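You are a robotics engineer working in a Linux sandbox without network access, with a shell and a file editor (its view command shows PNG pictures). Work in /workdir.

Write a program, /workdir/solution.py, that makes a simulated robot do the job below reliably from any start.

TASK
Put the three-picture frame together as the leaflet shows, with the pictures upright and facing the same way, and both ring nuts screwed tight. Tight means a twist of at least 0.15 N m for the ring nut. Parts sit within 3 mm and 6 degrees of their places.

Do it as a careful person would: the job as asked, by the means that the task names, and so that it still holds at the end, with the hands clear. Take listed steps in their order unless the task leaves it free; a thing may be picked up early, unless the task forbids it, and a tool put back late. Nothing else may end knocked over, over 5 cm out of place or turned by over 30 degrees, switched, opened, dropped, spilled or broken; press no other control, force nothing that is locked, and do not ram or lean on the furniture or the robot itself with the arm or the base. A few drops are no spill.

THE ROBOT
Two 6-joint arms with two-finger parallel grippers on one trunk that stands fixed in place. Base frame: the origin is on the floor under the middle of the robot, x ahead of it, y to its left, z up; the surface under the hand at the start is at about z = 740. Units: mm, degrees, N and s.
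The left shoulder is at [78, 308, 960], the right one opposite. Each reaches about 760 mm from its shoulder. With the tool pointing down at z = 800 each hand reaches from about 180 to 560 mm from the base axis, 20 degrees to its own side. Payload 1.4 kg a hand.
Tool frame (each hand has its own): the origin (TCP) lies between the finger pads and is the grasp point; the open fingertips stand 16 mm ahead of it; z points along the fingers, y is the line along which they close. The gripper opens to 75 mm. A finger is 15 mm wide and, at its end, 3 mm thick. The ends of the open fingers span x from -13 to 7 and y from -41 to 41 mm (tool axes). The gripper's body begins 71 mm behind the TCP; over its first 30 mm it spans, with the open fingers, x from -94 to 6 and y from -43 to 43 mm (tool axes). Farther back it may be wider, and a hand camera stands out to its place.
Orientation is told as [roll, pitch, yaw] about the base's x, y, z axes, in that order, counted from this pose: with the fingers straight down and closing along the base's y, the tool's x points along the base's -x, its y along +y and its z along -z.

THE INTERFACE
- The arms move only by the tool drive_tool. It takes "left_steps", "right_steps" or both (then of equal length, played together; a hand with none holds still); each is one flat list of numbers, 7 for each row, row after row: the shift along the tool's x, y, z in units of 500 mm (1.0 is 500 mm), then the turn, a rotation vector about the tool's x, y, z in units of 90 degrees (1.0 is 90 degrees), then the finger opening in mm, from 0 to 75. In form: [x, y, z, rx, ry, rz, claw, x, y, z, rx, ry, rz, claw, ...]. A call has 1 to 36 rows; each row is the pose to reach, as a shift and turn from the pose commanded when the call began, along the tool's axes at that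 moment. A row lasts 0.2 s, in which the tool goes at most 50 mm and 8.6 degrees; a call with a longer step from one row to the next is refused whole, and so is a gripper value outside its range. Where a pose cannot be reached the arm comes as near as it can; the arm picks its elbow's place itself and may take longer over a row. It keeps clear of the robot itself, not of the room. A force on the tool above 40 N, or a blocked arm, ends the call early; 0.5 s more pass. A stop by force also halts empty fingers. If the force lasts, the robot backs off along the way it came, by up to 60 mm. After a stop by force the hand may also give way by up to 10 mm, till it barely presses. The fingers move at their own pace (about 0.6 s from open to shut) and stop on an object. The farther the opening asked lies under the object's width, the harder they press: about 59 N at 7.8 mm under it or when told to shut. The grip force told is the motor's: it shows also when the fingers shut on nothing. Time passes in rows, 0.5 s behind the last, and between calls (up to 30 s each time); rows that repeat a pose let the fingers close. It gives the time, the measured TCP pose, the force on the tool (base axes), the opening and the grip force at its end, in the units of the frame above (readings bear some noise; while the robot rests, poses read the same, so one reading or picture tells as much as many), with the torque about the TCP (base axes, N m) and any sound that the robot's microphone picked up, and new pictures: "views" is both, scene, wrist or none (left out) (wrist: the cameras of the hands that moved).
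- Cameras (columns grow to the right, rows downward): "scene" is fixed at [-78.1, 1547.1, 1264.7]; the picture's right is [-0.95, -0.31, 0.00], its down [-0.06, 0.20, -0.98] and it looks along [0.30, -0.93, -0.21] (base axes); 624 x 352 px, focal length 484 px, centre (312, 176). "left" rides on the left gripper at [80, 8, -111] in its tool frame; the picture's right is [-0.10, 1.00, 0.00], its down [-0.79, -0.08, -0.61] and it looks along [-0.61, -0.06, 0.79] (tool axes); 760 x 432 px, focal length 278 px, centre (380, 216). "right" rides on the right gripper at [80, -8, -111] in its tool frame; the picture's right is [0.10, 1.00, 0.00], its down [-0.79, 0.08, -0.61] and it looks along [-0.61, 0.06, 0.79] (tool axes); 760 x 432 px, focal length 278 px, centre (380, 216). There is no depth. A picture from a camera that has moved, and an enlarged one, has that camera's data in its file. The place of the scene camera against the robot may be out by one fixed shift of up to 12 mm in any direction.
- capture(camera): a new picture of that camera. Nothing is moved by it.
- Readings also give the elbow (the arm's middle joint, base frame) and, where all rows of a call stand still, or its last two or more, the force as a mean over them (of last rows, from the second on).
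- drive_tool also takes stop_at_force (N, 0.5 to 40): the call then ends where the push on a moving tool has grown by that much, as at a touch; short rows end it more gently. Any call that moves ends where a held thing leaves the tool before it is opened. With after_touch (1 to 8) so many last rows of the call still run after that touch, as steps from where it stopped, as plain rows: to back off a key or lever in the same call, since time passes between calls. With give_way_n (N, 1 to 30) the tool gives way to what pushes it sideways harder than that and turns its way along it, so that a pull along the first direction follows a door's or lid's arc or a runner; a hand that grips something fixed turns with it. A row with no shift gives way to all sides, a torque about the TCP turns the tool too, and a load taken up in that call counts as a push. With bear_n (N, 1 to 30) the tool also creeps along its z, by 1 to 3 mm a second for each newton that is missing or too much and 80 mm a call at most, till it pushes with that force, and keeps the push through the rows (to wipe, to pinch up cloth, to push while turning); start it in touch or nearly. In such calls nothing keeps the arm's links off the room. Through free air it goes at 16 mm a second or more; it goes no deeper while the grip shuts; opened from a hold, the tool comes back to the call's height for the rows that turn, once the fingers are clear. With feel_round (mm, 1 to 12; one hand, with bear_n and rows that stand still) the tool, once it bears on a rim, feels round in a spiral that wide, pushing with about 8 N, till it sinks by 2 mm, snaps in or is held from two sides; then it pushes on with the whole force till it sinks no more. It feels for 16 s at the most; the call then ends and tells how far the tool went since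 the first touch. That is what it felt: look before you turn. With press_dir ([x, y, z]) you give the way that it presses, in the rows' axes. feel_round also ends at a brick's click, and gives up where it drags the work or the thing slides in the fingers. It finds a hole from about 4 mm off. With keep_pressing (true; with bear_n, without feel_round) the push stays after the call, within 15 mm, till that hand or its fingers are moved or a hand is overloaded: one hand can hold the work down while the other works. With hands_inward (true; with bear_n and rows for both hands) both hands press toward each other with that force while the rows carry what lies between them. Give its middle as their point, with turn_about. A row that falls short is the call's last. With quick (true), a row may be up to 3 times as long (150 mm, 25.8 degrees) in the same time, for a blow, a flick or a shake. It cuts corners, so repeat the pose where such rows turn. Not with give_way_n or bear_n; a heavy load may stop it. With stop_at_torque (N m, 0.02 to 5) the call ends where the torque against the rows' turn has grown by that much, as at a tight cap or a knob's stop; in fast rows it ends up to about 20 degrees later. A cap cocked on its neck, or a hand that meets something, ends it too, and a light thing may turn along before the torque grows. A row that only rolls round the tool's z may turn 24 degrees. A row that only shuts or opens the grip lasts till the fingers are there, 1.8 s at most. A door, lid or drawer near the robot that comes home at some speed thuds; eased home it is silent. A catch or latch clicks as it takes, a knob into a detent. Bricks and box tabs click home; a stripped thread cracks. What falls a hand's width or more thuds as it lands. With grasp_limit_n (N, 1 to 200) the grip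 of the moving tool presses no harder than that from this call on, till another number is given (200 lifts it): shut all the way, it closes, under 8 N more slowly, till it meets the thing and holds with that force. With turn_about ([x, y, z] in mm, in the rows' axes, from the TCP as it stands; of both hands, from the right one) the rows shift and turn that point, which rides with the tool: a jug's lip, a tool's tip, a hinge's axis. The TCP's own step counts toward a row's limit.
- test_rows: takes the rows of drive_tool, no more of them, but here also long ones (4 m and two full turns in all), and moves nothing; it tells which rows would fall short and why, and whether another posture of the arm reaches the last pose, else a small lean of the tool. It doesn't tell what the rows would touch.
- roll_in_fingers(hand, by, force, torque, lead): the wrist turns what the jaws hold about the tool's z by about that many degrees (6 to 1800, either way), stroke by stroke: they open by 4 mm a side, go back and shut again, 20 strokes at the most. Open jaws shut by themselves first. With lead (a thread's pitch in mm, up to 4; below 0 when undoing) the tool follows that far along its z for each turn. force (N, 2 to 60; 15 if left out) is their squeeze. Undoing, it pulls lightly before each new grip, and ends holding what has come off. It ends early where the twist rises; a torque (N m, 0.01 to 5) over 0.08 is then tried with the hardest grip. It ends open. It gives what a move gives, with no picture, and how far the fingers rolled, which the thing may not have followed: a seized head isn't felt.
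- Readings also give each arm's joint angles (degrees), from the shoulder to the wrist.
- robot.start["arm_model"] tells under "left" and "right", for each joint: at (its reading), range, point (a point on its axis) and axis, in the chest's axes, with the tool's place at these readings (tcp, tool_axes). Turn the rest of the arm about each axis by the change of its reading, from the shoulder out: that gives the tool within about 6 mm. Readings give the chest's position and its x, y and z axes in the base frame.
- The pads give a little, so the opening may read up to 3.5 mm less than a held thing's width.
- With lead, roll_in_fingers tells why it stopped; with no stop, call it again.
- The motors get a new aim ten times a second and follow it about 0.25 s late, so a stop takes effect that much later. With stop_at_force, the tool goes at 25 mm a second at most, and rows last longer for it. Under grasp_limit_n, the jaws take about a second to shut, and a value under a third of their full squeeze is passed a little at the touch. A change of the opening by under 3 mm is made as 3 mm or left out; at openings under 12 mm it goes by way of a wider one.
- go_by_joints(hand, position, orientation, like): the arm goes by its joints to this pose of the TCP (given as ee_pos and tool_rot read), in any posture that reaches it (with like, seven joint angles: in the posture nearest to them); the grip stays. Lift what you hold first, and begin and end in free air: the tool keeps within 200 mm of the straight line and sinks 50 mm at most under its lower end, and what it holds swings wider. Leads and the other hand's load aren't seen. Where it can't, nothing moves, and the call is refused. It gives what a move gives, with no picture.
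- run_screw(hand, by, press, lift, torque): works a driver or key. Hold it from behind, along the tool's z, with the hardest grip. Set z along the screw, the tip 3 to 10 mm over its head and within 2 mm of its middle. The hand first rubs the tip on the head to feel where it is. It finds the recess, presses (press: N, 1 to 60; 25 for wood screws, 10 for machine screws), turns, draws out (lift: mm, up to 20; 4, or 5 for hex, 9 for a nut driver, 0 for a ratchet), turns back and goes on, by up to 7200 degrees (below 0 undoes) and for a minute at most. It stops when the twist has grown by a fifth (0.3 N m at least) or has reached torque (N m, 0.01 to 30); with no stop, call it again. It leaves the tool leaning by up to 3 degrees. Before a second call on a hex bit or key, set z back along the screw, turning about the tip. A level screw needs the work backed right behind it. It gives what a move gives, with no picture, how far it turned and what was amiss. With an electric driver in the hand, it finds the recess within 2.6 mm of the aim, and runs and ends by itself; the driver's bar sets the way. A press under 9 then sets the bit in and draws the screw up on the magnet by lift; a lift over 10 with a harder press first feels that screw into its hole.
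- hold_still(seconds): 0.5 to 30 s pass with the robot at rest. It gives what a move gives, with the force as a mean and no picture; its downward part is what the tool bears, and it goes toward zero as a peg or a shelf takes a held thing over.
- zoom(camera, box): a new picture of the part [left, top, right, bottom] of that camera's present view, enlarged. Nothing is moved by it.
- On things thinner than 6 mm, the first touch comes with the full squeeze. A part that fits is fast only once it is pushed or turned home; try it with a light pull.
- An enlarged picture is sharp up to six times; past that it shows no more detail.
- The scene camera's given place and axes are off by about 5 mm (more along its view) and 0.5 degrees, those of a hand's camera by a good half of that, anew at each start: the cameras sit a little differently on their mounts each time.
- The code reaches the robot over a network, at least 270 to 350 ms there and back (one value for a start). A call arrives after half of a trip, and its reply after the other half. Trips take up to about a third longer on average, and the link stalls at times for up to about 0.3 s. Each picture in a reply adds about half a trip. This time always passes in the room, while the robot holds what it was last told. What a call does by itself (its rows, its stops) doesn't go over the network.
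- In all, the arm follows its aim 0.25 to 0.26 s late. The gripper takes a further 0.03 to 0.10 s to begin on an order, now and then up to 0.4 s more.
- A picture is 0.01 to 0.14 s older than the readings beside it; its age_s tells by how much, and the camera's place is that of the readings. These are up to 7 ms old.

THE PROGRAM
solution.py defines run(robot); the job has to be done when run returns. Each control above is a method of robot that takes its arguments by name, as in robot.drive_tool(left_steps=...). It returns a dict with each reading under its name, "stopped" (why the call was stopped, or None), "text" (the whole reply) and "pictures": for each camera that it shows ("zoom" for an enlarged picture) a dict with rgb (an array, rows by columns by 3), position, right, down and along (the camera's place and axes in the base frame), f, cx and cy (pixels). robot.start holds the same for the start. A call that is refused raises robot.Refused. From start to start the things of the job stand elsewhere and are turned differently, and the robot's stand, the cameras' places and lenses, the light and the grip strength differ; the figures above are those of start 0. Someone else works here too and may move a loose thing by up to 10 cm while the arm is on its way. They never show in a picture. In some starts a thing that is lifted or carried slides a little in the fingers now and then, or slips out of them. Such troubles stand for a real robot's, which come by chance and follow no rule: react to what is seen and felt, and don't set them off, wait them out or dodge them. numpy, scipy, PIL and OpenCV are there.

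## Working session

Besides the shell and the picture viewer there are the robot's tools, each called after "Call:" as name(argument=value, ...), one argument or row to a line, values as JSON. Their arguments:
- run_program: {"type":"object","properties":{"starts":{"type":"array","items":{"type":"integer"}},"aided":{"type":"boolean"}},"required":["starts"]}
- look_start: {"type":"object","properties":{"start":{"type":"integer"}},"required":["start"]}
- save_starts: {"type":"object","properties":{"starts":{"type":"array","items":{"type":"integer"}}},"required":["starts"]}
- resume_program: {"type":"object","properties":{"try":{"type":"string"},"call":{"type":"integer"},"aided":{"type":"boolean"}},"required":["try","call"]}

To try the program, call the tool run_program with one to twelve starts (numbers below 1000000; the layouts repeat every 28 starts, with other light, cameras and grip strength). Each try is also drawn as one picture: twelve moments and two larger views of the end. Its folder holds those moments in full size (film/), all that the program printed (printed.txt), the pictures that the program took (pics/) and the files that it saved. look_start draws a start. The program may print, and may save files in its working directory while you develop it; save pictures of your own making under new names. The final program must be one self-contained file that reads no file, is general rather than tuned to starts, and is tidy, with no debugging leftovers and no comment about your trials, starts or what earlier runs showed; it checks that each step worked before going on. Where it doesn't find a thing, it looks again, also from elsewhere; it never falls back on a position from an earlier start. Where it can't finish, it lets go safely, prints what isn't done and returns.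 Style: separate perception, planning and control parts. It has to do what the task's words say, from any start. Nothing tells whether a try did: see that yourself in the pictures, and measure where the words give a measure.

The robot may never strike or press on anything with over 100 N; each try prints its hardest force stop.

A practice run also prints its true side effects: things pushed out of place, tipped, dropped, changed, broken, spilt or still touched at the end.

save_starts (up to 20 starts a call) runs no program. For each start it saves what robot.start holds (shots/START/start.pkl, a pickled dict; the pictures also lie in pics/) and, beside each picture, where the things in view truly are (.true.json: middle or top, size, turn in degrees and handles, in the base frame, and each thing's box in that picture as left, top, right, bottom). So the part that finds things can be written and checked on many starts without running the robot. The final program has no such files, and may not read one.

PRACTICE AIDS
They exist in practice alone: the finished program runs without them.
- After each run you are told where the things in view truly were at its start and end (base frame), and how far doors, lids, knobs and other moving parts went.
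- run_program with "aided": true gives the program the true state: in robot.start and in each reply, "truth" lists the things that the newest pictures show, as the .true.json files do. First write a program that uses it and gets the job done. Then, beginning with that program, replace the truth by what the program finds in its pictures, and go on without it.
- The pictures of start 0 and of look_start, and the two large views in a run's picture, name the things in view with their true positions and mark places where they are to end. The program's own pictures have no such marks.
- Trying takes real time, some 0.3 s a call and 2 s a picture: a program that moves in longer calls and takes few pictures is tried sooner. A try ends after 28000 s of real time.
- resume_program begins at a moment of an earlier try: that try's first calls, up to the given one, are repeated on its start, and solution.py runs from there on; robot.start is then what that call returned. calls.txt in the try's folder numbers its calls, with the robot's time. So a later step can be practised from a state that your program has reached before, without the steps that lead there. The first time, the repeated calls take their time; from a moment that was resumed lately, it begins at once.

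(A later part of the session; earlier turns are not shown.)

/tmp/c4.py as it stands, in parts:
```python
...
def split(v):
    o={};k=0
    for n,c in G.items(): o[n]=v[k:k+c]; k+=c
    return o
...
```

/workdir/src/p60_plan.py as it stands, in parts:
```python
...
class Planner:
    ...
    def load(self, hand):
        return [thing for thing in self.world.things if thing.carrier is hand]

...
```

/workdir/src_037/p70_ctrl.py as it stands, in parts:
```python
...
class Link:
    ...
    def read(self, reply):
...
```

View /workdir/runs/039_start33/film.png

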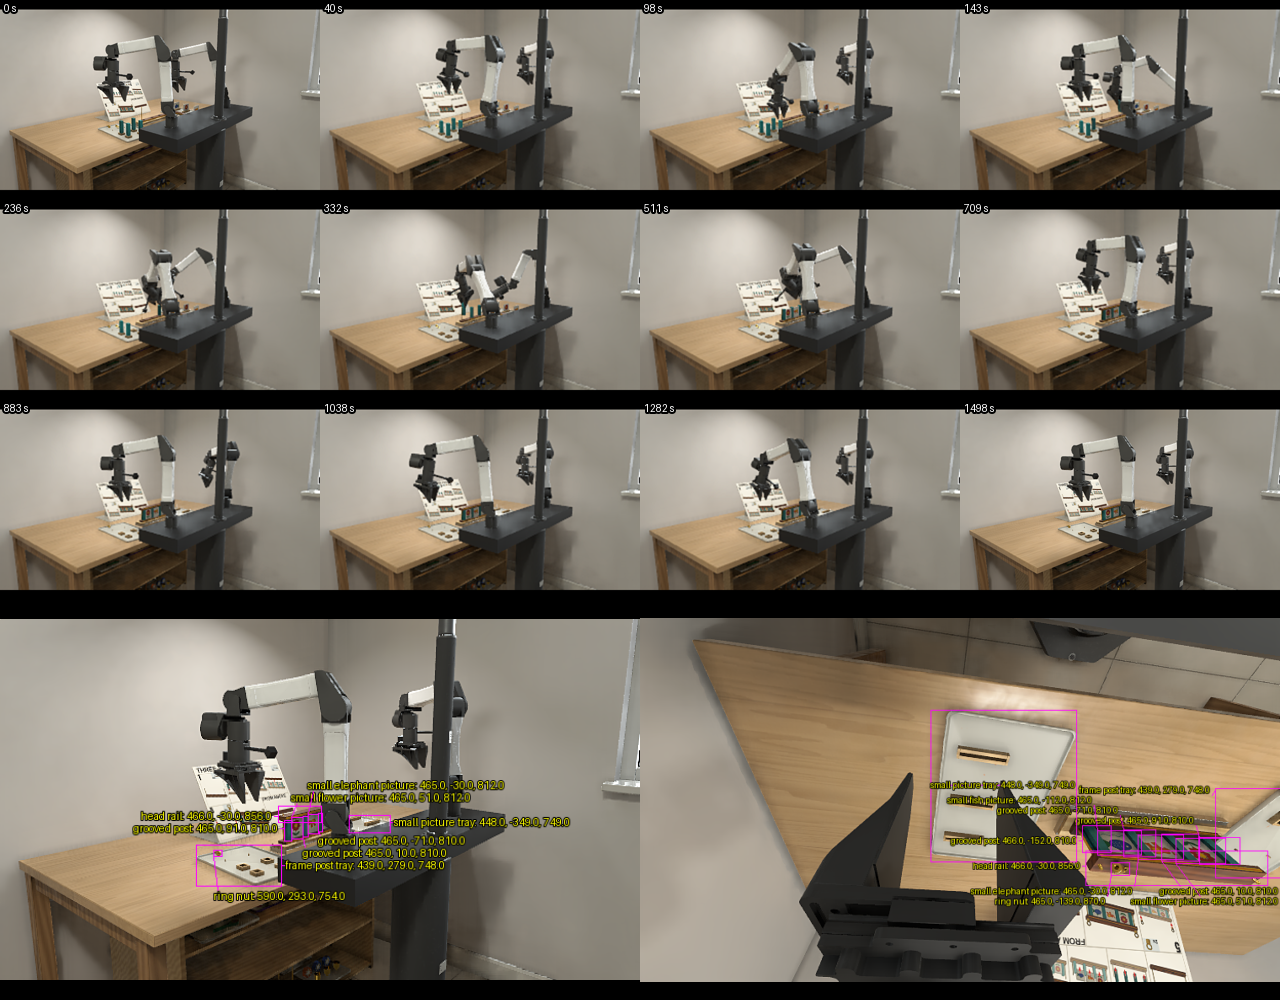

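```bash
cd /workdir && awk '/^D v490/{f=1} f{print; n++} n>8{exit}' runs/039_start33/notes.txt | cut -c1-170; awk '/^move ring nut 0.29/{f=1} f{print; n++} n>8{exit}' runs/039_start33/notes.txt | cut -c1-170; python3 - <<'P'
import pickle, numpy as np
np.set_printoptions(precision=1,suppress=True,linewidth=200)
L=pickle.load(open('runs/039_start33/log.pkl','rb'))
for e in L:
    if 395<=e['call']<=410: print(e['call'], e['side'], 't%.0f'%e['t'], e['cmd'][:3,3] if np.ndim(e['cmd'])==2 else e['cmd'], 'q',e['q'], 'F',np.array(e['F']), 'M', np.array(e['M']).round(2), e['w'], e['g'])
P
sed -n 398,408p runs/039_start33/calls.txt | cut -c1-200; cat src/p85_survey.py src/p40_spot.py
```

```text
D v490 l ring nut score 0.68  sup [0.86 0.86 0.86] 52 at 583,292 tilt 19 dz 2 true 7
  v491 l foot rail z1.0 sup 0.95 13  [0.14 -0.39 -0.74 0.06 -0.16 0.04] sd [1.40 1.20 1.60 0.30 0.30 0.30] 0.1s
  v492 l head rail z1.0 sup 0.98 5 LOST [-0.03 0.60 -0.29 -0.05 -0.02 0.02] sd [0.70 0.90 1.40 0.30 0.40 0.20] 0.0s
  v493 l tray z1.0 sup 0.95 25  [2.45 -0.23 -1.05 -0.20 -0.10 0.05] sd [1.20 1.10 1.10 0.30 0.30 0.40] 0.1s
  v494 l leaflet z1.0 sup 0.00 0 LOST [0.00 0.00 0.00 0.00 0.00 0.00] sd [3.10 2.70 2.10 0.70 1.00 1.00] 0.0s
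  v495 l foot rail z1.0 sup 0.80 17  [0.59 0.13 -0.92 0.10 0.09 0.16] sd [1.70 1.20 1.80 0.30 0.30 0.20] 0.1s
  v496 l head rail z1.0 sup 0.77 9  [-0.15 0.20 0.72 0.04 -0.07 0.02] sd [0.70 1.10 1.30 0.20 0.40 0.20] 0.0s
  v497 l tray z1.0 sup 0.92 27  [1.06 1.63 1.67 -0.16 -0.22 0.10] sd [1.10 1.30 1.00 0.30 0.30 0.30] 0.1s
  v498 l leaflet z1.0 sup 0.99 6 LOST [1.40 0.10 0.70 -0.44 0.61 -0.03] sd [3.00 2.70 2.00 0.70 1.00 1.00] 0.0s
move ring nut 0.29 left lean 73 24.00 [465.71 -175.34 868.10] True
  v395 l ring nut z3.9 sup 0.96 70  [0.58 -1.40 0.46 0.23 -1.70 -2.13] sd [1.40 1.30 1.40 0.40 1.20 2.00] 0.2s
  v396 l ring nut z4.1 sup 0.90 72  [-0.06 1.22 -0.27 -0.03 -0.72 -0.77] sd [0.80 0.50 0.50 0.30 0.70 1.90] 0.0s
  near [0.13 -1.66 1.05 -0.03 0.19 0.13]
take ring nut left miss [-0.31 0.25 0.43 0.10 -0.13 0.04] width 23.00
  v397 l ring nut z3.6 sup 0.90 66  [0.37 -0.39 -0.21 -0.86 -0.29 0.10] sd [4.20 2.80 2.80 5.00 8.00 5.00] 0.2s
STOP 404 stopped in row 23 (left hand): the held thing left the tool; the commanded pose is now the measured one
TROUBLE c405 the left arm was stopped: stopped in row 23 (left hand): the held thing left the tool; the commanded pose is now the measured one
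  v398 l head rail z1.0 sup 0.96 57  [-1.69 -0.71 -0.06 0.07 -0.38 0.04] sd [3.30 2.80 3.00 0.40 0.60 0.40] 0.2s
396 left t667 [323.4   1.5 797.7] q [ 66.1  52.5  83.4  57.6 121.1 -65.6] F [-1.   3.2  0.1] M [-0.1  0.   0. ] 42.6 0.1
398 left t670 [330.6  18.6 773. ] q [ 64.   53.   87.5  51.7 120.3 -68.2] F [ 1.  -3.7  0.2] M [ 0.1 -0.   0.1] 42.6 0.0
400 left t672 [340.3  25.8 753.6] q [ 62.4  55.   88.4  47.9 120.2 -69.9] F [-1.8  1.5  3.7] M [-0.   0.1  0.1] 42.6 0.1
401 left t673 [340.3  25.8 753.6] q [ 62.4  55.   88.6  47.8 120.4 -69.9] F [-0.8 -0.1  2.5] M [-0.   0.1  0.1] 23.0 51.0
402 left t675 [341.9  20.4 790.1] q [ 62.3  51.5  88.7  51.  120.3 -70. ] F [ 0.2  0.6 -1.9] M [-0.  -0.1  0. ] 23.0 51.3
406 left t684 [ 447.5 -149.1 1013.7] q [ 58.5  37.6  67.   18.6 125.5   2.4] F [ 0.5 -0.8  0.1] M [0. 0. 0.] 40.0 0.1
407 right t686 [ 260.7 -430.5 1006.5] q [-28.5   0.7  98.1  80.2  89.8 -28.4] F [0.7 0.5 0. ] M [-0. -0.  0.] 55.4 0.1
408 left t692 [ 256.6  428.1 1000.5] q [-28.1   1.   99.2  79.8  89.9 -28.3] F [5.1 1.2 2. ] M [ 0.1 -0.   0.1] 40.0 0.0
409 left t695 [ 333.1   86.8 1009.1] q [38.8  9.7 87.  67.7 98.7 27.6] F [-1.8  2.5 -1.6] M [-0.   0.  -0.1] 40.0 0.1
398 669.7 s drive_tool
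399 670.1 s zoom
400 671.9 s drive_tool
401 673.3 s drive_tool
402 675.0 s drive_tool
403 675.3 s zoom
404 681.6 s drive_tool
405 682.7 s go_by_joints
406 684.3 s drive_tool
407 685.7 s drive_tool
408 691.6 s drive_tool
# ======================================================================================================================
# Control: taking stock of the table
# ======================================================================================================================

class Surveyor(Worker):
    """Looks over the table, from one outlook after another, till all things of the job are on the map."""
    STOCK = {FOOT: 1, LEAFLET: 1, HEAD: 1, POST: 4, CARD: 3, TRAY: 2, NUT: 2}
    # For the left hand, and mirrored for the right one: the TCP's place, its forward lean and its yaw.
    OUTLOOKS = (((330, 90, 1010, 18, -10), (300, 340, 1020, 12, 0), (350, 280, 1000, 28, 0)),
                ((420, 200, 960, 15, -20), (280, 430, 980, 25, -15), (430, 300, 960, 20, 0)),
                ((270, 200, 990, 0, 0), (360, 20, 980, 10, -25), (300, 480, 1000, 10, 20), (400, 420, 980, 30, 10)))

    def __init__(self, robot):
        super().__init__(robot)
        self.strayed, self.bar = set(), 0.0

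    def every(self, kind):
        return [thing for thing in self.world.things if thing.kind is kind]

    def missing(self):
        return [kind for kind, count in self.STOCK.items() if len(self.every(kind)) < count]

    def loose(self, kind):
        """The things of a kind that are not yet part of the frame."""
        return [thing for thing in self.every(kind) if not isinstance(thing.carrier, Thing)]

    def survey(self):
        """Forgets what stands on the table, apart from the frame, and finds it anew. Poor fits are taken only after
        the first outlooks have shown no better ones."""
        for thing in [thing for thing in self.world.things if thing.carrier is None and thing.kind not in (FOOT, HOLDER)]:
            self.world.remove(thing)
        self.shunned, self.strayed = self.shunned[-6:], set(self.hands)
        for outlooks, self.bar in zip(self.OUTLOOKS, (0.75, 0.7, 0.0)):
            for hand in self.hands:
                for x, y, z, lean, yaw in outlooks:
                    if self.missing() or outlooks is self.OUTLOOKS[0]:
                        side = -SENSE[hand.side]
                        self.go(hand, joints_for(hand.side, shift(x, side * y, z) @ turn(2, side * yaw) @ turn(1, -lean) @ FINGERS_DOWN))
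                        self.scan(hand)
                self.park(hand)
        self.strayed.clear()
        for thing in [thing for thing in self.world.things if thing.kind in (POST, CARD, HEAD) and thing.carrier is None]:
            self.world.rests(thing, (0, 0, 0), self.floor_under(thing), 0.5)

    def floor_under(self, thing):
        return TABLE + 5 * any(np.all(np.abs(apply(inv(tray.pose), thing.pose[:3, 3])[:2]) < (160, 100)) for tray in self.every(TRAY))

    def inspect(self, thing):
        """Finds a small thing anew from close by, along with what is around it."""
        point = apply(thing.pose, thing.kind.middle)
        hand = self.left if point[1] > 0 else self.right
        self.park(self.other(hand))
        self.world.remove(thing)
        for wanted in ((0.5, 0, -1), (0.4, 0.7, -1), (0.4, -0.7, -1)):
            self.go(hand, self.planner.viewpoint(hand, point, 260, wanted, 50))
            self.scan(hand)
            if thing.kind not in self.missing():
                return self.every(thing.kind)[-1]
        raise Trouble(f"the {thing.kind.name} is not where it was")

    def scan(self, hand):
        """Checks the large things that are known in the hand's whole picture, and looks for the missing ones.
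        The foot rail comes first, since all else is placed against it."""
        shot = self.eyes[hand].shoot()
        overview = Overview(shot, hand.camera)
        if hand in self.strayed:
            if not (self.orient(hand, overview) if self.every(FOOT) else self.seek(hand, overview, FOOT)):
                return
            self.strayed.remove(hand)
        for thing in [thing for kind in (FOOT, HEAD, POST, TRAY, LEAFLET) for thing in self.every(kind) if kind is not POST or thing.carrier is None]:
            if np.linalg.norm(thing.pose[:3, 3] - hand.camera[:3, 3]) < Overview.RANGE:
                self.eyes[hand].fit(shot, thing)
        for kind in self.missing():
            self.seek(hand, overview, kind)

    def orient(self, hand, overview):
        """Ties a hand to the frame, though either of them may be far from where the map has it."""
        foot, clue, memory = self.every(FOOT)[0], CLUES[FOOT], self.world.memory()
        parts = [thing for kind in (HEAD, FOOT, POST) for thing in self.every(kind) if foot in (thing, thing.carrier)]

        def trial(ground):
            self.world.recall(memory)
            if ground is not None:
                if foot.carrier:
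                    self.world.loosen(foot.carrier, spread(60, 60, 0, 0, 0, 15))
                self.world.glimpsed(foot, hand, ground @ clue.rests[0], 1.3 * clue.step, clue.spin)
            fits = [self.eyes[hand].fit(overview.shot, part) for part in parts]
            note('ORIENT', hand.side, ground is not None and ground[:2, 3], *['%.2f/%d' % (fit.support, fit.pieces) for fit in fits])
            share = sum(fit.support * fit.pieces for fit in fits) / (sum(fit.pieces for fit in fits) + 4)
            return share * any(fit.found for fit in fits) - 0.05 * (ground is not None)

        grounds, scores = [None], [trial(None)]
        while len(grounds) < 4 and max(scores) < 0.72:
            self.world.recall(memory)
            ground = overview.guess(clue, hand.camera, self.world.blockers(hand)[:2], grounds[1:])
            if ground is None:
                break
            grounds.append(ground)
            scores.append(trial(ground))
        self.world.recall(memory)
        return max(scores) > 0.6 and trial(grounds[np.argmax(scores)]) > 0.6

    def seek(self, hand, overview, kind):
        """Looks closely at the likely places for things of a kind; tells whether all of them are known then."""
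        tried = []
        while kind in self.missing() and len(tried) < 8:
            ground = self.guess(hand, overview, kind, tried)
            if ground is None:
                break
            tried.append(ground)
            self.discover(hand, kind, ground)
        return kind not in self.missing()

    def guess(self, hand, overview, kind, tried):
        """The likeliest place for a thing that is neither tried nor taken by a known thing."""
        back = inv(hand.camera)
        known = [thing for thing in self.world.things if thing.kind not in (TRAY, PEG) and (kind is NUT or thing.carrier not in self.every(TRAY))]
        blockers = self.world.blockers(hand)[:2] + [(back @ thing.pose, thing.kind.bounds, 3.0) for thing in known]
        taken = tried + [thing.pose for thing in self.every(kind) if kind is TRAY]
        return overview.guess(CLUES[kind], hand.camera, blockers, taken)

    def suppose(self, hand, kind, ground, rest):
        """Puts a thing on the map as it was glimpsed, with the holder, collar or stand that it comes in."""
        clue = CLUES[kind]
        thing = self.world.add(kind, ground @ rest, recast(spread(1000, 1000, clue.give, clue.sway, clue.sway, 300), inv(rest)))
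        self.world.glimpsed(thing, hand, thing.pose, 1.3 * clue.step, clue.spin)
        if kind in SUPPORTS:
            self.world.add(SUPPORTS[kind], np.eye(4), 1e-4 * np.eye(6), thing)
        return thing

    def discover(self, hand, kind, ground):
        """Looks closely at a place where a thing may be, and keeps the thing on the map if its outline is there."""
        eye, clue, fits = self.eyes[hand], CLUES[kind], []
        shot = eye.shoot(np.concatenate([apply(ground @ rest, corners_of(box)) for rest in clue.rests for box in kind.bounds]), 12)
        for rest in clue.rests:
            thing = self.suppose(hand, kind, ground, rest)
            fits.append(eye.trial(shot, thing))
            self.world.remove(thing)
        fit, rest = max(zip(fits, clue.rests), key=lambda pair: pair[0].found * pair[0].support * pair[0].pieces / (pair[0].pieces + 10))
        note_discovery(hand, kind, shot, ground, fit, fits, hand.camera @ fit.seen @ inv(rest), self.world.blockers(hand))
        if fit.found and fit.support > max(clue.support, self.bar) and fit.pieces >= clue.pieces:
            turned = yaw_of(inv(ground) @ hand.camera @ fit.seen @ inv(rest))
            thing = self.suppose(hand, kind, ground @ turn(2, turned), rest)
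            self.world.saw(thing, hand, fit, kind.shape.error)
            if kind is CARD:
                thing.hue = art_hue(shot, fit.seen)
            if kind is TRAY:
                for fixture, place in LEFT_FIXTURES if thing.pose[1, 3] > 0 else RIGHT_FIXTURES:
                    self.world.add(fixture, turn(2, 180 * (thing.pose[0, 0] < 0)) @ place, 1e-4 * np.eye(6), thing)


# ======================================================================================================================
# Perception: spotting things anywhere on the table by their colours
# ======================================================================================================================

@dataclass
class Clue:
    """How a kind of thing is spotted. Points and poses are given from the ground under the thing's middle."""
    colour: str             # shows at the points `inner`
    inner: np.ndarray
    against: str            # does not show at the points `outer`
    outer: np.ndarray
    rests: list             # the poses that the thing may have
    least: float            # the score that a place needs
    support: float = 0.65   # the share of the outline that then has to be found there
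    pieces: int = 15        # and the number of its pieces that have to show
    view: float = 0.85      # the share of the points that has to be in view
    step: float = 3         # places are tried on a grid of this size, at these yaws, from `nearest` mm ahead on
    yaws: range = range(1)
    nearest: float = 220
    level: float = TABLE + 4
    give: float = 2.5       # how far the level, the tilt and the yaw may be off
    sway: float = 0.4
    spin: float = 3.0


def rail_points(height):
    along = np.linspace(-144, 144, 19)
    return ("walnut", lattice((-10, 10), along, height),
            "walnut", np.r_[lattice((-34, 34), along[::3], height), lattice((-8, 0, 8), (-170, -160, 160, 170), height)])


def tray_rim(out):
    return np.r_[lattice((-165 - out, 165 + out), np.linspace(-90, 90, 6), 8), lattice(np.linspace(-140, 140, 8), (-105 - out, 105 + out), 8)]


CLUES = {
    FOOT: Clue(*rail_points(RAIL_TOP - TABLE), [shift(z=RAIL_TOP - TABLE)], 0.7, view=0.7, step=7, yaws=range(-24, 25, 3),
               level=TABLE, give=0.3, sway=0.1),
    HEAD: Clue(*rail_points(14), [shift(y=y) for y in range(-60, 61, 20)], 0.7, support=0.8, step=7, yaws=range(0, 180, 4)),
    TRAY: Clue("pale", tray_rim(-12), "pale", tray_rim(15), [np.eye(4)], 0.65, view=0.7, step=10, yaws=range(-90, 90, 5),
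               level=TABLE, give=0.5, sway=0.2),
    LEAFLET: Clue("pale", np.r_[lattice(-90, np.linspace(-195, 195, 9), 10), lattice(-71, np.linspace(-195, 195, 9), 50)],
                  "pale", np.r_[lattice(-110, np.linspace(-195, 195, 9), 0), lattice(-90, (-250, -230, 230, 250), (10, 30))],
                  [np.eye(4)], 0.6, pieces=13, view=0.6, step=10, yaws=range(-24, 25, 4), nearest=600, level=TABLE, give=1.0, sway=1.0),
    POST: Clue("teal", lattice((-5, 5), (-5, 5), np.linspace(20, 82, 5)), "teal", lattice(0, 0, (-12, -6, 108, 116)),
               [turn(2, yaw) for yaw in range(0, 180, 45)], 0.75, spin=15),
    CARD: Clue("art", lattice(0, np.linspace(-16, 16, 5), np.linspace(26, 46, 4)),
               "tinged", np.r_[lattice(0, (-32, 32), (22, 50, 66)), lattice(0, (-15, 0, 15), 66)],
               [turn(2, yaw) for yaw in (-25, 0, 25)], 0.2, view=0.99, spin=10),
    NUT: Clue("brass", lattice((-8, -3, 3, 8), (-8, -3, 3, 8), 9), "brass", ring_of(circle(30, 10), 9),
              [turn(2, yaw) @ shift(x=-14) @ LYING for yaw in range(0, 360, 40)] + [turn(2, yaw) for yaw in range(0, 180, 45)],
              0.25, pieces=32, view=0.75, sway=7, spin=15),
}
ART_HUES = {"flower": 3.0, "elephant": 42.0, "fish": -123.0}


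def chroma(rgb):
    """How red (against green) and how yellow (against blue) colours are, whatever their brightness."""
    return -np.diff(np.log(rgb + 8), axis=-1)


class Overview:
    """A whole picture, with its colours told against the table's own."""
    RANGE = 580

    def __init__(self, shot, camera):
        self.shot, tones = shot, np.dstack([chroma(shot.smooth), np.log(shot.smooth.mean(2) + 8)])
        pixels = shot.project(apply(inv(camera), lattice(np.arange(280, 640, 10), np.arange(-520, 521, 10), TABLE)))
        samples = shot.lookup(tones, pixels[shot.inside(pixels)])
        wood = np.median(samples[np.argsort(samples[:, :2].sum(1))][int(0.6 * len(samples)):int(0.85 * len(samples))], 0)
        red, yellow, light = np.moveaxis(tones - wood, -1, 0)
        around = cv2.medianBlur(np.clip(128 + 100 * yellow, 0, 255).astype(np.uint8), 41) / 100 - 1.28
        self.colours = {"walnut": np.maximum((red - 0.04) / 0.1, np.minimum((-light - 0.12) / 0.15, (red + 0.14) / 0.06)),
                        "pale": (-red - 0.04) / 0.06, "teal": (-red - 0.3) / 0.15,
                        "art": np.maximum(red - 0.12, -yellow - 0.42) / 0.15, "tinged": np.minimum((red + 0.08) / 0.15, 0.6),
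                        "brass": (yellow - around - 0.04) / 0.35}

    def open_view(self, blockers):
        """Which pixels show none of the blockers."""
        columns, rows = (np.arange(1.5, size, 4) for size in self.shot.size)
        shut = hidden(2000 * self.shot.rays(lattice(rows, columns)[:, ::-1]), blockers).reshape(len(rows), -1)
        return cv2.resize(np.uint8(~shut), self.shot.rgb.shape[1::-1], interpolation=cv2.INTER_NEAREST)

    def guess(self, clue, camera, blockers, taken):
        """The likeliest place on the ground for a thing, away from the places `taken`; None if there is none."""
        shot, spots = self.shot, lattice(np.arange(clue.nearest, 900, clue.step), np.arange(-650, 650, clue.step), clue.level)
        spots = spots[np.linalg.norm(spots - camera[:3, 3], axis=1) < self.RANGE + np.ptp(clue.inner[:, 1]) / 2]
        for place in taken:
            spots = spots[np.linalg.norm((spots - place[:3, 3])[:, :2], axis=1) > 12 + 0.5 * np.ptp(clue.inner[:, :2], axis=0).max()]
        free = self.open_view(blockers)
        colours = [np.float32(np.clip(self.colours[name], 0, 1) * free) for name in (clue.colour, clue.against)]
        best, least = None, clue.least
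        for yaw in clue.yaws:
            sums = []
            for points, colour in zip((clue.inner, clue.outer), colours):
                pixels = shot.project(apply(inv(camera), spots)[:, None] + apply(turn(2, yaw), points) @ camera[:3, :3])
                inside = shot.inside(pixels)
                sums.append([(shot.lookup(image, pixels) * inside).mean(1) for image in (colour, free)])
            (inner, seen), (outer, seen_around) = sums
            scores = (inner / np.maximum(seen, 0.1) - outer / np.maximum(seen_around, 0.3)) * np.sqrt(seen) * (seen + seen_around > 2 * clue.view)
            if len(scores) and scores.max() > least:
                best, least = pose(spots[scores.argmax()]) @ turn(2, yaw), scores.max()
        SCORE[0] = least
        return best


def art_hue(shot, seen):
    """The hue, in degrees, of what is painted on a picture that stands at the pose `seen` in the camera."""
    tones = chroma(shot.lookup(shot.smooth, shot.project(apply(seen, lattice(-2.5, np.arange(-31, 32), np.arange(20, 67))))))
    tones -= np.median(tones[np.argsort(np.linalg.norm(tones, axis=1))[:len(tones) // 3]], 0)
    painted = tones[np.argsort(-np.linalg.norm(tones, axis=1))[:len(tones) // 5]]
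    return np.degrees(np.arctan2(*np.median(painted, 0)[::-1]))
```

```bash
cd /workdir && python3 - <<'P'
import glob,re
for d in sorted(glob.glob('runs/03[4-9]_*')):
    try: L=open(d+'/notes.txt').read().split('\n')
    except: continue
    out=[];cur=[]
    for l in L:
        if l.startswith('  nut at'):
            v=[float(x) for x in re.findall(r'-?\d+\.\d+',l)]
            cur.append('%.1f/%.1f'%((v[0]**2+v[1]**2)**.5,-v[2]))
        elif l.startswith('  PECK') and cur: cur.append('|')
        elif l.startswith('NUT ON') or l.startswith('TROUBLE') and cur: out.append(' '.join(cur)); cur=[]
    print(d[5:], ' ;; '.join(out))
P
cat src/p60_plan.py src/p61_grips.py
```

```text
034_start10 
034_start11 
034_start12 
034_start19 
034_start2 
034_start4 
034_start6 
034_start7 
035_start1 0.5/4.9 ;; 0.4/4.4
035_start10 0.4/1.6 0.4/1.7 0.4/1.7 0.9/4.9 ;; 0.8/3.0 1.2/4.4
035_start12 
035_start14 0.7/0.1 | 0.3/0.3 | 1.8/1.2 1.9/2.3 2.0/3.6 2.3/4.7 ;; 0.7/3.1 0.7/3.1 0.8/3.3 0.8/3.3
035_start3 
035_start5 0.2/3.5 0.3/3.7 0.3/3.8 0.3/3.9 ;; 2.5/-0.3 | 1.4/0.6 1.7/0.5 | 0.5/-0.3 | 0.3/-0.4 | 1.3/-0.4 | 2.4/-0.1 ;; 1.0/-0.3 | 0.4/-0.3 | 0.6/0.4 | 0.6/-0.3 | 0.7/0.4 | 1.5/1.0 1.6/1.2 1.7/1.3 1.8/1.4 ;; 0.4/3.4 0.5/4.6
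035_start8 0.5/1.6 0.5/1.7 0.6/1.7 0.7/1.8 | 0.3/1.3 0.3/1.4 0.3/1.4 0.4/1.5 | 1.2/2.5 1.4/3.0 1.5/3.3 1.6/3.5 ;; 0.6/0.0 | 0.5/-0.0 | 1.3/0.1 | 1.9/0.5 | 0.1/0.5 | 1.2/0.2 ;; 0.3/-0.1 | 0.3/-0.1 | 1.3/0.0 | 1.2/-0.0 | 0.7/-0.1 | 0.9/-0.2 ;; 0.4/2.7 0.8/4.5
035_start9 0.8/1.7 0.7/1.8 0.7/1.9 0.7/2.1 | 0.8/1.8 0.6/2.4 0.4/3.0 0.4/3.8 ;; 0.4/4.5
036_start1 
036_start12 
036_start14 
036_start15 
036_start16 
036_start18 
036_start19 
036_start3 
037_start29 0.3/3.3 0.3/3.4 1.2/4.6 ;; 0.6/4.7
037_start31 0.2/3.2 0.2/3.3 0.1/4.9 ;; 0.4/3.5 0.3/4.5
037_start40 0.4/4.5 ;; 0.8/0.2 0.9/0.3 0.9/0.4 0.7/0.5 | 0.2/3.3 0.2/3.4 0.2/3.3 0.2/3.4
037_start42 0.6/3.8 ;; 0.2/4.4
037_start43 0.2/3.8 ;; 0.1/3.1 1.2/4.2
037_start44 0.2/4.9 ;; 0.6/4.3
037_start46 0.8/2.6 0.1/3.5 0.1/3.9 ;; 0.6/4.6
037_start47 0.3/5.2 ;; 1.2/4.1
038_start56 0.2/4.7 ;; 0.5/3.2 0.3/4.5
038_start58 0.5/4.0 ;; 0.1/4.5
038_start60 0.6/4.7 ;; 0.4/4.4
038_start62 0.5/3.8 0.3/4.4 ;; 0.6/4.5
038_start63 0.3/4.4
038_start67 1.2/1.9 0.9/2.2 0.9/2.7 0.5/4.7 ;; 0.2/4.5
038_start69 0.1/4.6 ;; 0.5/3.9
038_start73 0.6/1.8 0.6/2.0 0.5/2.8 0.4/3.4 ;; 0.7/2.1 0.6/2.9 0.6/3.4 0.3/4.3
039_start33 
039_start35 0.5/3.9 ;; 0.8/1.2 0.8/1.3 0.7/1.5 0.7/1.6
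039_start36 0.2/4.7 ;; 0.6/4.5
039_start37 0.8/1.4 0.7/1.6 0.5/2.5 0.5/2.8 | 0.5/4.7 ;; 0.5/4.4
039_start38 0.3/3.6 0.2/4.4 ;; 0.5/2.0 0.5/2.8 0.7/4.4
039_start39 0.5/0.7 0.3/3.4 0.4/3.2 0.4/3.4 ;; 0.3/4.4
039_start91 0.9/2.4 0.3/4.2 ;; 0.1/2.5 0.0/2.8 0.5/4.4
039_start95 0.5/4.8 ;; 0.3/4.3
# ======================================================================================================================
# Planning: clearance, routes and viewpoints
# ======================================================================================================================

class Trouble(Exception):
    """A step cannot go on as planned."""


# The tool's pose on a thing, the thing's width there, the opening to come with, and how awkward the grip is. Only a
# `final` grip can bring the thing to its goal. The fingers go `sink` mm lower than told, and may touch the kinds `brush`.
Grip = namedtuple("Grip", "tool width opening cost sink final brush", defaults=[0.0, True, ()])
Move = namedtuple("Move", "cost hand grip place final")

TRUNK = np.array([((-300, -440, 0), (160, 440, 880)), ((-300, -380, 0), (115, 380, 1100))], float)
# By the number of the link: boxes that enclose an arm, and balls that stand for its forearm and its wrist's motors.
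ARM_BOXES = {1: np.array([((-45, -45, -45), (45, 45, 309))], float), 2: np.array([((-45, -45, -45), (290, 45, 105))], float),
             3: np.array([((-40, -38, -112), (108, 38, -36))], float),
             6: np.array([((-94, -62, -260), (110, 62, -50)), ((-60, -50, -50), (8, 50, 16))], float)}
ARM_BALLS = {2: np.array([(x, 0, 55, 45) for x in (60, 130, 190, 245)], float), 3: np.array([(73, 0, -74, 46)], float)}


def box_distance(points, boxes):
    """How far points lie outside the nearest box; below zero inside one."""
    flat = np.ascontiguousarray(points.reshape(-1, 3).T)[:, None]
    beyond = np.maximum(boxes[:, 0].T[..., None] - flat, flat - boxes[:, 1].T[..., None])
    return (np.linalg.norm(np.maximum(beyond, 0), axis=0) + np.minimum(beyond.max(0), 0)).min(0).reshape(points.shape[:-1])


def strain(q):
    """How near a posture is to a straight elbow or to the end of a joint's range; infinite where there is none."""
    room = np.minimum(q - JOINT_RANGES[0], JOINT_RANGES[1] - q) / (15, 15, 45, 15, 15, 12)
    return np.nan_to_num(np.square(np.maximum(1 - room, 0)).sum(-1), nan=np.inf)


def joint_path(side, corners, length=32.0, degrees=6.0):
    """Joint angles, row by row, along straight joint-space legs; the tool starts and stops softly."""
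    fine = np.concatenate([np.linspace(a, b, 40)[bool(k):] for k, (a, b) in enumerate(zip(corners, corners[1:]))])
    steps = offset(tool_at(side, fine[:-1]), tool_at(side, fine[1:]))
    rows = np.r_[0, np.cumsum(np.maximum(np.linalg.norm(steps[:, :3], axis=1) / length, np.linalg.norm(steps[:, 3:], axis=1) / degrees))]
    pace = np.ones(int(rows[-1]) + 3)
    pace[[0, -1]], pace[[1, -2]] = 0.3, 0.7
    marks = np.cumsum(pace) / pace.sum() * rows[-1]
    return np.stack([np.interp(marks, rows, column) for column in fine.T], 1)


class Planner:
    """Finds poses and routes that are within reach and clear of everything on the map."""
    DETOUR = 0.45

    def __init__(self, world):
        self.world = world

    def clearance(self, T, balls, but=()):
        """For each pose, the gap between balls that ride on it and the table and the things. What a hand holds
        is about to move, and counts as larger."""
        points = np.ascontiguousarray(apply(T, balls[:, :3]).reshape(-1, 3).T)
        gap, radii = points[2] - TABLE + FLOOR_GIVE, np.resize(balls[:, 3], points.shape[1])
        for thing in self.world.things:
            if thing not in but:
                back, kind = inv(thing.pose), thing.kind
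                local = back[:3, :3] @ points + back[:3, 3:]
                near = (np.abs(local - kind.middle[:, None]) - kind.half[:, None]).max(0) < radii + 65
                if near.any():
                    gap[near] = np.minimum(gap[near], box_distance(local[:, near].T, kind.bounds) - 25 * isinstance(thing.carrier, Hand))
        return (gap - radii).reshape(*T.shape[:-2], -1).min(-1)

    def arm_clearance(self, hand, q, but=()):
        poses = hand.links(q)
        return np.min([self.clearance(poses[..., k, :, :], balls, but) for k, balls in ARM_BALLS.items()], 0)

    def load(self, hand):
        return [thing for thing in self.world.things if thing.carrier is hand]

    def bulk(self, hand):
        """The balls of a hand and of what it carries."""
        loads = [np.c_[apply(thing.place, thing.kind.balls[:, :3]), thing.kind.balls[:, 3]] for thing in self.load(hand)]
        return np.concatenate([gripper_balls(hand.opening)] + loads)

    def room(self, hand, q):
        """For each posture, the gap between the things and an arm with what it carries."""
        return np.minimum(self.clearance(hand.tool_at(q), self.bulk(hand), self.load(hand)), self.arm_clearance(hand, q, self.load(hand)))

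    def elbow_room(self, hand, q):
        """The same for the gap to the rest of the robot."""
        poses, balls = hand.links(q), {6: self.bulk(hand)[::3], **ARM_BALLS}
        points = np.concatenate([apply(poses[:, k], some[:, :3]) for k, some in balls.items()], 1)
        other = next(other for other in self.world.hands.values() if other is not hand)
        theirs = other.links(other.joints)
        gaps = [box_distance(apply(inv(theirs[k]), points), boxes) for k, boxes in ARM_BOXES.items()] + [box_distance(points, TRUNK)]
        gaps[-1][:, len(balls[6]):] = np.inf
        return (np.min(gaps, 0) - np.concatenate(list(balls.values()))[:, 3]).min(1)

    def raised(self, hand, q, height):
        """Postures that take the tool straight up, and draw it in toward the shoulder where it has to be."""
        T = tool_at(hand.side, q)
        inward = unit((shoulder(hand.side) - T[:3, 3]) * (1, 1, 0))
        for drawn in (0, 0.3, 0.6, 1.0):
            way = joints_for(hand.side, pose(np.outer(np.linspace(0, height, 1 + height // 25), drawn * inward + EZ)) @ T)
            if np.isfinite(way).all():
                return [q, *way[1:]]
        return [q]

    def route(self, hand, goal):
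        """Joint angles that lead to the posture `goal`, over the things if the straight way is not clear."""
        if not np.isfinite(goal).all():
            raise Trouble(f"the {hand.side} arm cannot reach")
        start, options = hand.joints, []
        ends = np.minimum(self.room(hand, np.array([start, goal])), 20)
        apart = min(self.elbow_room(hand, start[None])[0] - 2, 15)
        for first, last in sorted(itertools.product((0, 50, 100, 150), repeat=2), key=sum):
            corners = self.raised(hand, start, first) + self.raised(hand, goal, last)[::-1]
            probe = joint_path(hand.side, corners, 8.0, 3.0)
            poses = hand.tool_at(probe)
            aside = [np.linalg.norm(poses[:, :2, 3] - poses[k, :2, 3], axis=1) + np.abs(probe - probe[k])[:, 4:].max(1) for k in (0, -1)]
            wanted = np.minimum(np.minimum(ends[0] + 0.3 * aside[0], ends[1] + 0.3 * aside[1]) - 2, 20) - 20 * (aside[0] < 5)
            short = max((wanted - self.room(hand, probe)).max(), (apart - self.elbow_room(hand, probe[::3])).max())
            if short <= 0:
                return joint_path(hand.side, corners)
            options.append((short, corners))
        short, corners = min(options, key=lambda option: option[0])
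        note('ROUTE short', short)
        if short > 10:
            raise Trouble(f"the {hand.side} arm has no clear way")
        return joint_path(hand.side, corners)

    def viewpoint(self, hand, points, distance, wanted, room=25.0):
        """A posture in which the camera sees some points past the fingers, looking along `wanted` if it can."""
        points = np.reshape(points, (-1, 3))
        middle, ray = points.mean(0), unit(np.array([-0.36, 0, 1]))
        azimuth = np.degrees(np.arctan2(*(middle - shoulder(hand.side))[1::-1]))
        swing, lean, roll, far = lattice(range(-90, 91, 30), range(-10, 71, 10), range(-90, 91, 30), (1.0, 1.25, 1.6)).T
        R = turn(2, azimuth + swing) @ turn(1, -lean) @ turn(2, roll) @ FINGERS_DOWN
        poses = pose(middle) @ R @ pose(-hand.mount[:3, 3] - np.outer(distance * far, ray))
        q, seen = hand.joints_for(poses), apply(inv(poses @ hand.mount), points)
        lost = hidden(seen.reshape(-1, 3), [(inv(hand.mount), gripper_boxes(hand.opening), 2.0)]).reshape(len(poses), -1)
        lost |= (np.abs(seen[..., :2]) > seen[..., 2:] * (1.3, 0.73)).any(-1)
        cost = 0.5 * strain(q) + np.abs(q - hand.joints).max(1) / 150 + 2 * (far - 1) + 2 * lost.mean(1)
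        cost += 3 * (1 - ((R[:, :3, :3] @ ray) @ unit(np.atleast_2d(wanted)).T).max(1))
        screens = [(hand.camera @ place, boxes, grow) for place, boxes, grow in self.world.blockers(hand, hand)]
        order = np.argsort(cost)[:np.isfinite(cost).sum()]
        for some in (order[k:k + 60] for k in range(0, len(order), 60)):
            for k in some[(self.room(hand, q[some]) > room) & (self.elbow_room(hand, q[some]) > 40)]:
                back = inv(poses[k] @ hand.mount)
                sight = apply(back, [middle])
                if not hidden(sight - 30 * unit(sight), [(back @ T, boxes, grow) for T, boxes, grow in screens])[0]:
                    return q[k]
        raise Trouble(f"the {hand.side} camera cannot be brought there")

    def effort(self, hand, places, grips, but=(), gap=3.0):
        """How awkward each grip is on a thing at these places (the first is where it is taken or let go), with the
        hand's way in and way up; infinite where it is impossible."""
        tools = stack([places])[None] @ stack([grip.tool for grip in grips])[:, None]
        ways = np.concatenate([tools[:, :1] @ shift(z=-45), tools, shift(z=25) @ tools[:, -1:]], 1)
        q = hand.joints_for(ways)
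        strains = strain(q)
        cost = strains.mean(1) + 3 * strains[:, 1:-1].max(1)
        sorts = [(grip.opening, grip.width, grip.brush) for grip in grips]
        for sort in {sort for sort, value in zip(sorts, cost) if np.isfinite(value)}:
            some = np.isfinite(cost) & [other == sort for other in sorts]
            wide, narrow = gripper_balls(sort[0]), gripper_balls(sort[1] + 6)
            ignored = [*but, *(thing for thing in self.world.things if thing.kind in sort[2])]
            room = np.c_[self.clearance(ways[some, :2], wide, ignored), self.clearance(ways[some, 1:], narrow, ignored),
                         self.arm_clearance(hand, q[some], but) - 8,
                         (box_distance(apply(ways[some], wide[:, :3]), TRUNK) - wide[:, 3]).min(-1) - 12].min(1)
            cost[some] += np.where(room < gap, np.inf, 0.2 * np.exp((gap - np.maximum(room, gap)) / 5))
        return cost

    def next_move(self, thing, grips, goals, spots=(), shunned=()):
        """The first move on the easiest way to one of the goals, by way of spots on the table where that is needed:
        the cost of the whole way, the hand, the grip, and where to put the thing. Tool poses near the shunned
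        ones have failed before."""
        hands = list(self.world.hands.values())
        own = [thing] + [rider for rider in self.world.things if rider.carrier is thing]

        def efforts(places, but):
            return np.array([[self.effort(hand, place, grips, but) for hand in hands] for place in places])

        def prices(place):
            tools = place @ stack([grip.tool for grip in grips])
            return np.array([grip.cost for grip in grips]) + sum(0.5 * np.exp(-np.square(offset(tool, tools) / 20).sum(1)) for tool in shunned)

        here = efforts([thing.pose], [thing])[0] + prices(thing.pose)
        keep = [k for k, grip in enumerate(grips) if grip.final or k in np.argsort(here.min(0))[:12]]
        grips, here = [grips[k] for k in keep], here[:, keep]
        barred = np.array([0 if grip.final else np.inf for grip in grips])
        places, there, rest = list(goals), efforts(goals, own) + barred, np.zeros(len(goals))
        if (here + there).min() > self.DETOUR and len(spots):
            places, there = places + list(spots), np.concatenate([there, efforts(spots, own)])
            rest = np.r_[rest, np.full(len(spots), np.inf)]
            retake = there[len(goals):] + np.array([prices(spot) for spot in spots])[:, None] + barred + self.DETOUR
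            for _ in range(3):
                rest[len(goals):] = (retake + (there + rest[:, None, None]).min(0)).min((1, 2))
        total = here + there + rest[:, None, None]
        place, hand, grip = np.unravel_index(total.argmin(), total.shape)
        return Move(total.min(), hands[hand], grips[grip], stack([places[place]])[0], place < len(goals))

    def best_drag(self, nut, grips, length=55.0):
        """The hand, the hook and the level way that leave a lying nut, trailing by its ring, easiest to grip."""
        hands, hooks, options = list(self.world.hands.values()), ring_hooks(), []
        rest = pose(apply(LYING, RING) * (-1, -1, 0)) @ LYING
        ground, outline = nut.pose @ inv(rest), ring_of(ring_of(circle(12, 16), 4), 0)
        for heading in range(0, 360, 30):
            way = length * turn(2, heading)[:3, 0]
            path = pose(np.outer(np.linspace(0, 1, 20), way))
            trailing = pose(ground[:3, 3] + 0.9 * way) @ turn(2, heading) @ rest
            after = min((self.effort(hand, trailing, grips, [nut]) + [grip.cost for grip in grips]).min() for hand in hands)
            rubbing = np.mean(self.clearance(path @ ground, outline, [nut]) < 0)
            for hand in hands:
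                costs = self.effort(hand, path[::6] @ nut.pose, hooks, [nut], 1.0) + [hook.cost for hook in hooks]
                options.append((costs.min() + min(after, 3) + 5 * rubbing, hand, hooks[costs.argmin()], way))
                note('   drag', heading, hand.side, costs.min(), after, rubbing, 180 - tilt_of(nut.pose @ hooks[costs.argmin()].tool))
        cost, hand, hook, way = min(options, key=lambda option: option[0])
        if not np.isfinite(cost):
            raise Trouble("the ring nut is out of reach")
        return hand, hook, way

    def easiest(self, thing, grip, places, costs):
        """The easiest of some places, which have their own costs, for a thing as it has come to lie in the fingers."""
        grip = grip._replace(tool=inv(thing.place))
        efforts = [self.effort(thing.carrier, place, [grip], [thing], 1.0)[0] for place in places]
        return stack([places[np.argmin(np.minimum(efforts, 3) + costs)]])[0]


def grip_at(point, frame, lean, bite=0.0):
    """The tool's pose with its fingers `lean` degrees off the frame's -z, and `point` `bite` mm ahead of the TCP."""
    return pose(point) @ frame @ turn(1, -lean) @ FINGERS_DOWN @ shift(z=-bite)


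def post_grips(beside_rod):
    """Grips across the grooves, across the faces and, shallow enough to stay in front of a rod, on the near flange."""
    by_grooves = [Grip(grip_at((0, 0, 70), turn(2, yaw), lean), 17.9, 42, (lean - 15) ** 2 / 4000 + 0.4 * (lean < 0), final=not beside_rod)
                  for yaw in (0, 180) for lean in range(-30, 51, 10)]
    by_faces = [Grip(grip_at((0, 0, 70), turn(2, yaw), lean), 20.0, 42, 0.1 + (lean - 5) ** 2 / 2500 + 0.4 * (lean < 0), final=lean >= 0)
                for yaw in (90, 270) for lean in range(-30, 51, 10)]
    by_flange = [Grip(grip_at((0, 0, 74), turn(2, yaw) @ shift(x=-back), lean), 17.9, 42, 0.1 + (lean - 30) ** 2 / 4000, brush=(FOOT,))
                 for yaw in (0, 180) for lean, back in ((35, 19), (45, 17), (55, 17))]
    return by_grooves + by_faces + by_flange * beside_rod


def card_grips():
    """Grips across the edges and, for where those are out of reach, across the faces."""
    return ([Grip(grip_at((0, 0, 60), np.eye(4), lean, 8), 70.0, WIDEST, (lean - 25) ** 2 / 5000) for lean in range(10, 61, 5)]
            + [Grip(grip_at((0, 0, 60), turn(2, yaw) @ shift(x=along), lean, 8), 5.0, 30, 1.2 + (lean - 20) ** 2 / 5000 + (along / 60) ** 2)
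               for yaw in (90, 270) for along in (0, -12, -22) for lean in range(10, 56, 5)])


def head_grips():
    return [Grip(grip_at((0, 0, 8), turn(2, yaw) @ shift(x=along), lean, 9.7 + lean / 10), 34.0, 56, (lean - 20) ** 2 / 5000 + (along / 40) ** 2)
            for yaw in (90, 270) for along in (0, -15, -30) for lean in range(0, 41, 5)]


def lying_tool(point, frame, lean, width, height):
    """The tool's pose on a point of a nut that lies as LYING tells, with the lowest fingertip this high."""
    tool = grip_at(apply(LYING, point), frame, lean, 10)
    tips = apply(tool, gripper_balls(width + 6)[:, :3])
    lowest = tips[np.abs(tips[:, 2] - tips[:, 2].min()) < 0.5].mean(0)
    aside = (apply(LYING, point) - lowest) @ frame[:3, 0] * frame[:3, 0] * (1, 1, 0) * min(abs(lean) / 30, 1) * (0.6 if lean > 0 else 0.3)
    return inv(LYING) @ pose(aside) @ shift(z=height - lowest[2]) @ tool


def lying_nut_grips():
    """Grips across the barrel, the higher ones for a nut next to a rim, and across the edges of the ring."""
    grips = [Grip(lying_tool(RING, turn(2, 0), -32, RING_WIDTH, 0.7), RING_WIDTH, 42, 0.15, 1.5)]
    for yaw, skew, lean, roll in itertools.product((0, 180), (-30, -15, 0, 15, 30), (-12, 0, 15, 30, 42), (-30, -15, 0, 15, 30)):
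        frame, width = turn(2, yaw + skew) @ turn(0, roll), BARREL_WIDTH + abs(skew) / 8
        cost = (lean ** 2 + 3 * roll ** 2 + 4 * skew ** 2) / 12000
        grips.append(Grip(lying_tool((0, 0, 6), frame, lean, BARREL_WIDTH, 1.5 - abs(roll) // 30 / 2), width, width + 10, cost, 0.0, skew == 0 and abs(roll) < 20))
        if abs(roll) < 20:
            grips.append(Grip(lying_tool((0, 0, 6), frame, lean, BARREL_WIDTH, 6.5 - 0.1 * abs(roll)), width, width + 10, cost + 0.7, 1.5, False))
        if roll == 0 and abs(skew) < 20:
            grips.append(Grip(lying_tool(RING, frame, lean, RING_WIDTH, 0.7), RING_WIDTH, 34, cost + 0.15, 1.5, False))
    return grips


def ring_hooks():
    """The shut hand with its lowest fingertip in the ring of a lying nut."""
    hooks = []
    for yaw, lean, roll in itertools.product(range(0, 360, 15), (15, 30, 42, 55), (-60, 0, 60)):
        tool = turn(2, yaw) @ turn(1, -lean) @ turn(2, roll) @ FINGERS_DOWN
        tips = apply(tool, lattice((-5, 7), (-3, 3), 16))
        lowest = np.r_[tips[tips[:, 2] < tips[:, 2].min() + 5, :2].mean(0), tips[:, 2].min()]
        tool = inv(LYING) @ pose(apply(LYING, RING) * (1, 1, 0) - lowest) @ tool
        hooks.append(Grip(tool, 0.0, 0, ((lean - 30) ** 2 + roll ** 2 / 4) / 3000, 1.0, False))
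    return hooks


def standing_nut_grips():
    return [turning_grip(yaw, lean) for yaw in (0, 70, 90, 110, 180, 250, 270, 290) for lean in (10, 20, 30, 40)]


def turning_grip(yaw, lean):
    """A grip from above on an upright nut: on its barrel, or at a yaw of 0 or 180 on the edges of its ring."""
    return Grip(grip_at((0, 0, 7), turn(2, yaw), lean, 16), BARREL_WIDTH if yaw % 180 else RING_WIDTH, 44, lean ** 2 / 8000 + 0.1 * (yaw % 180 == 0))
```

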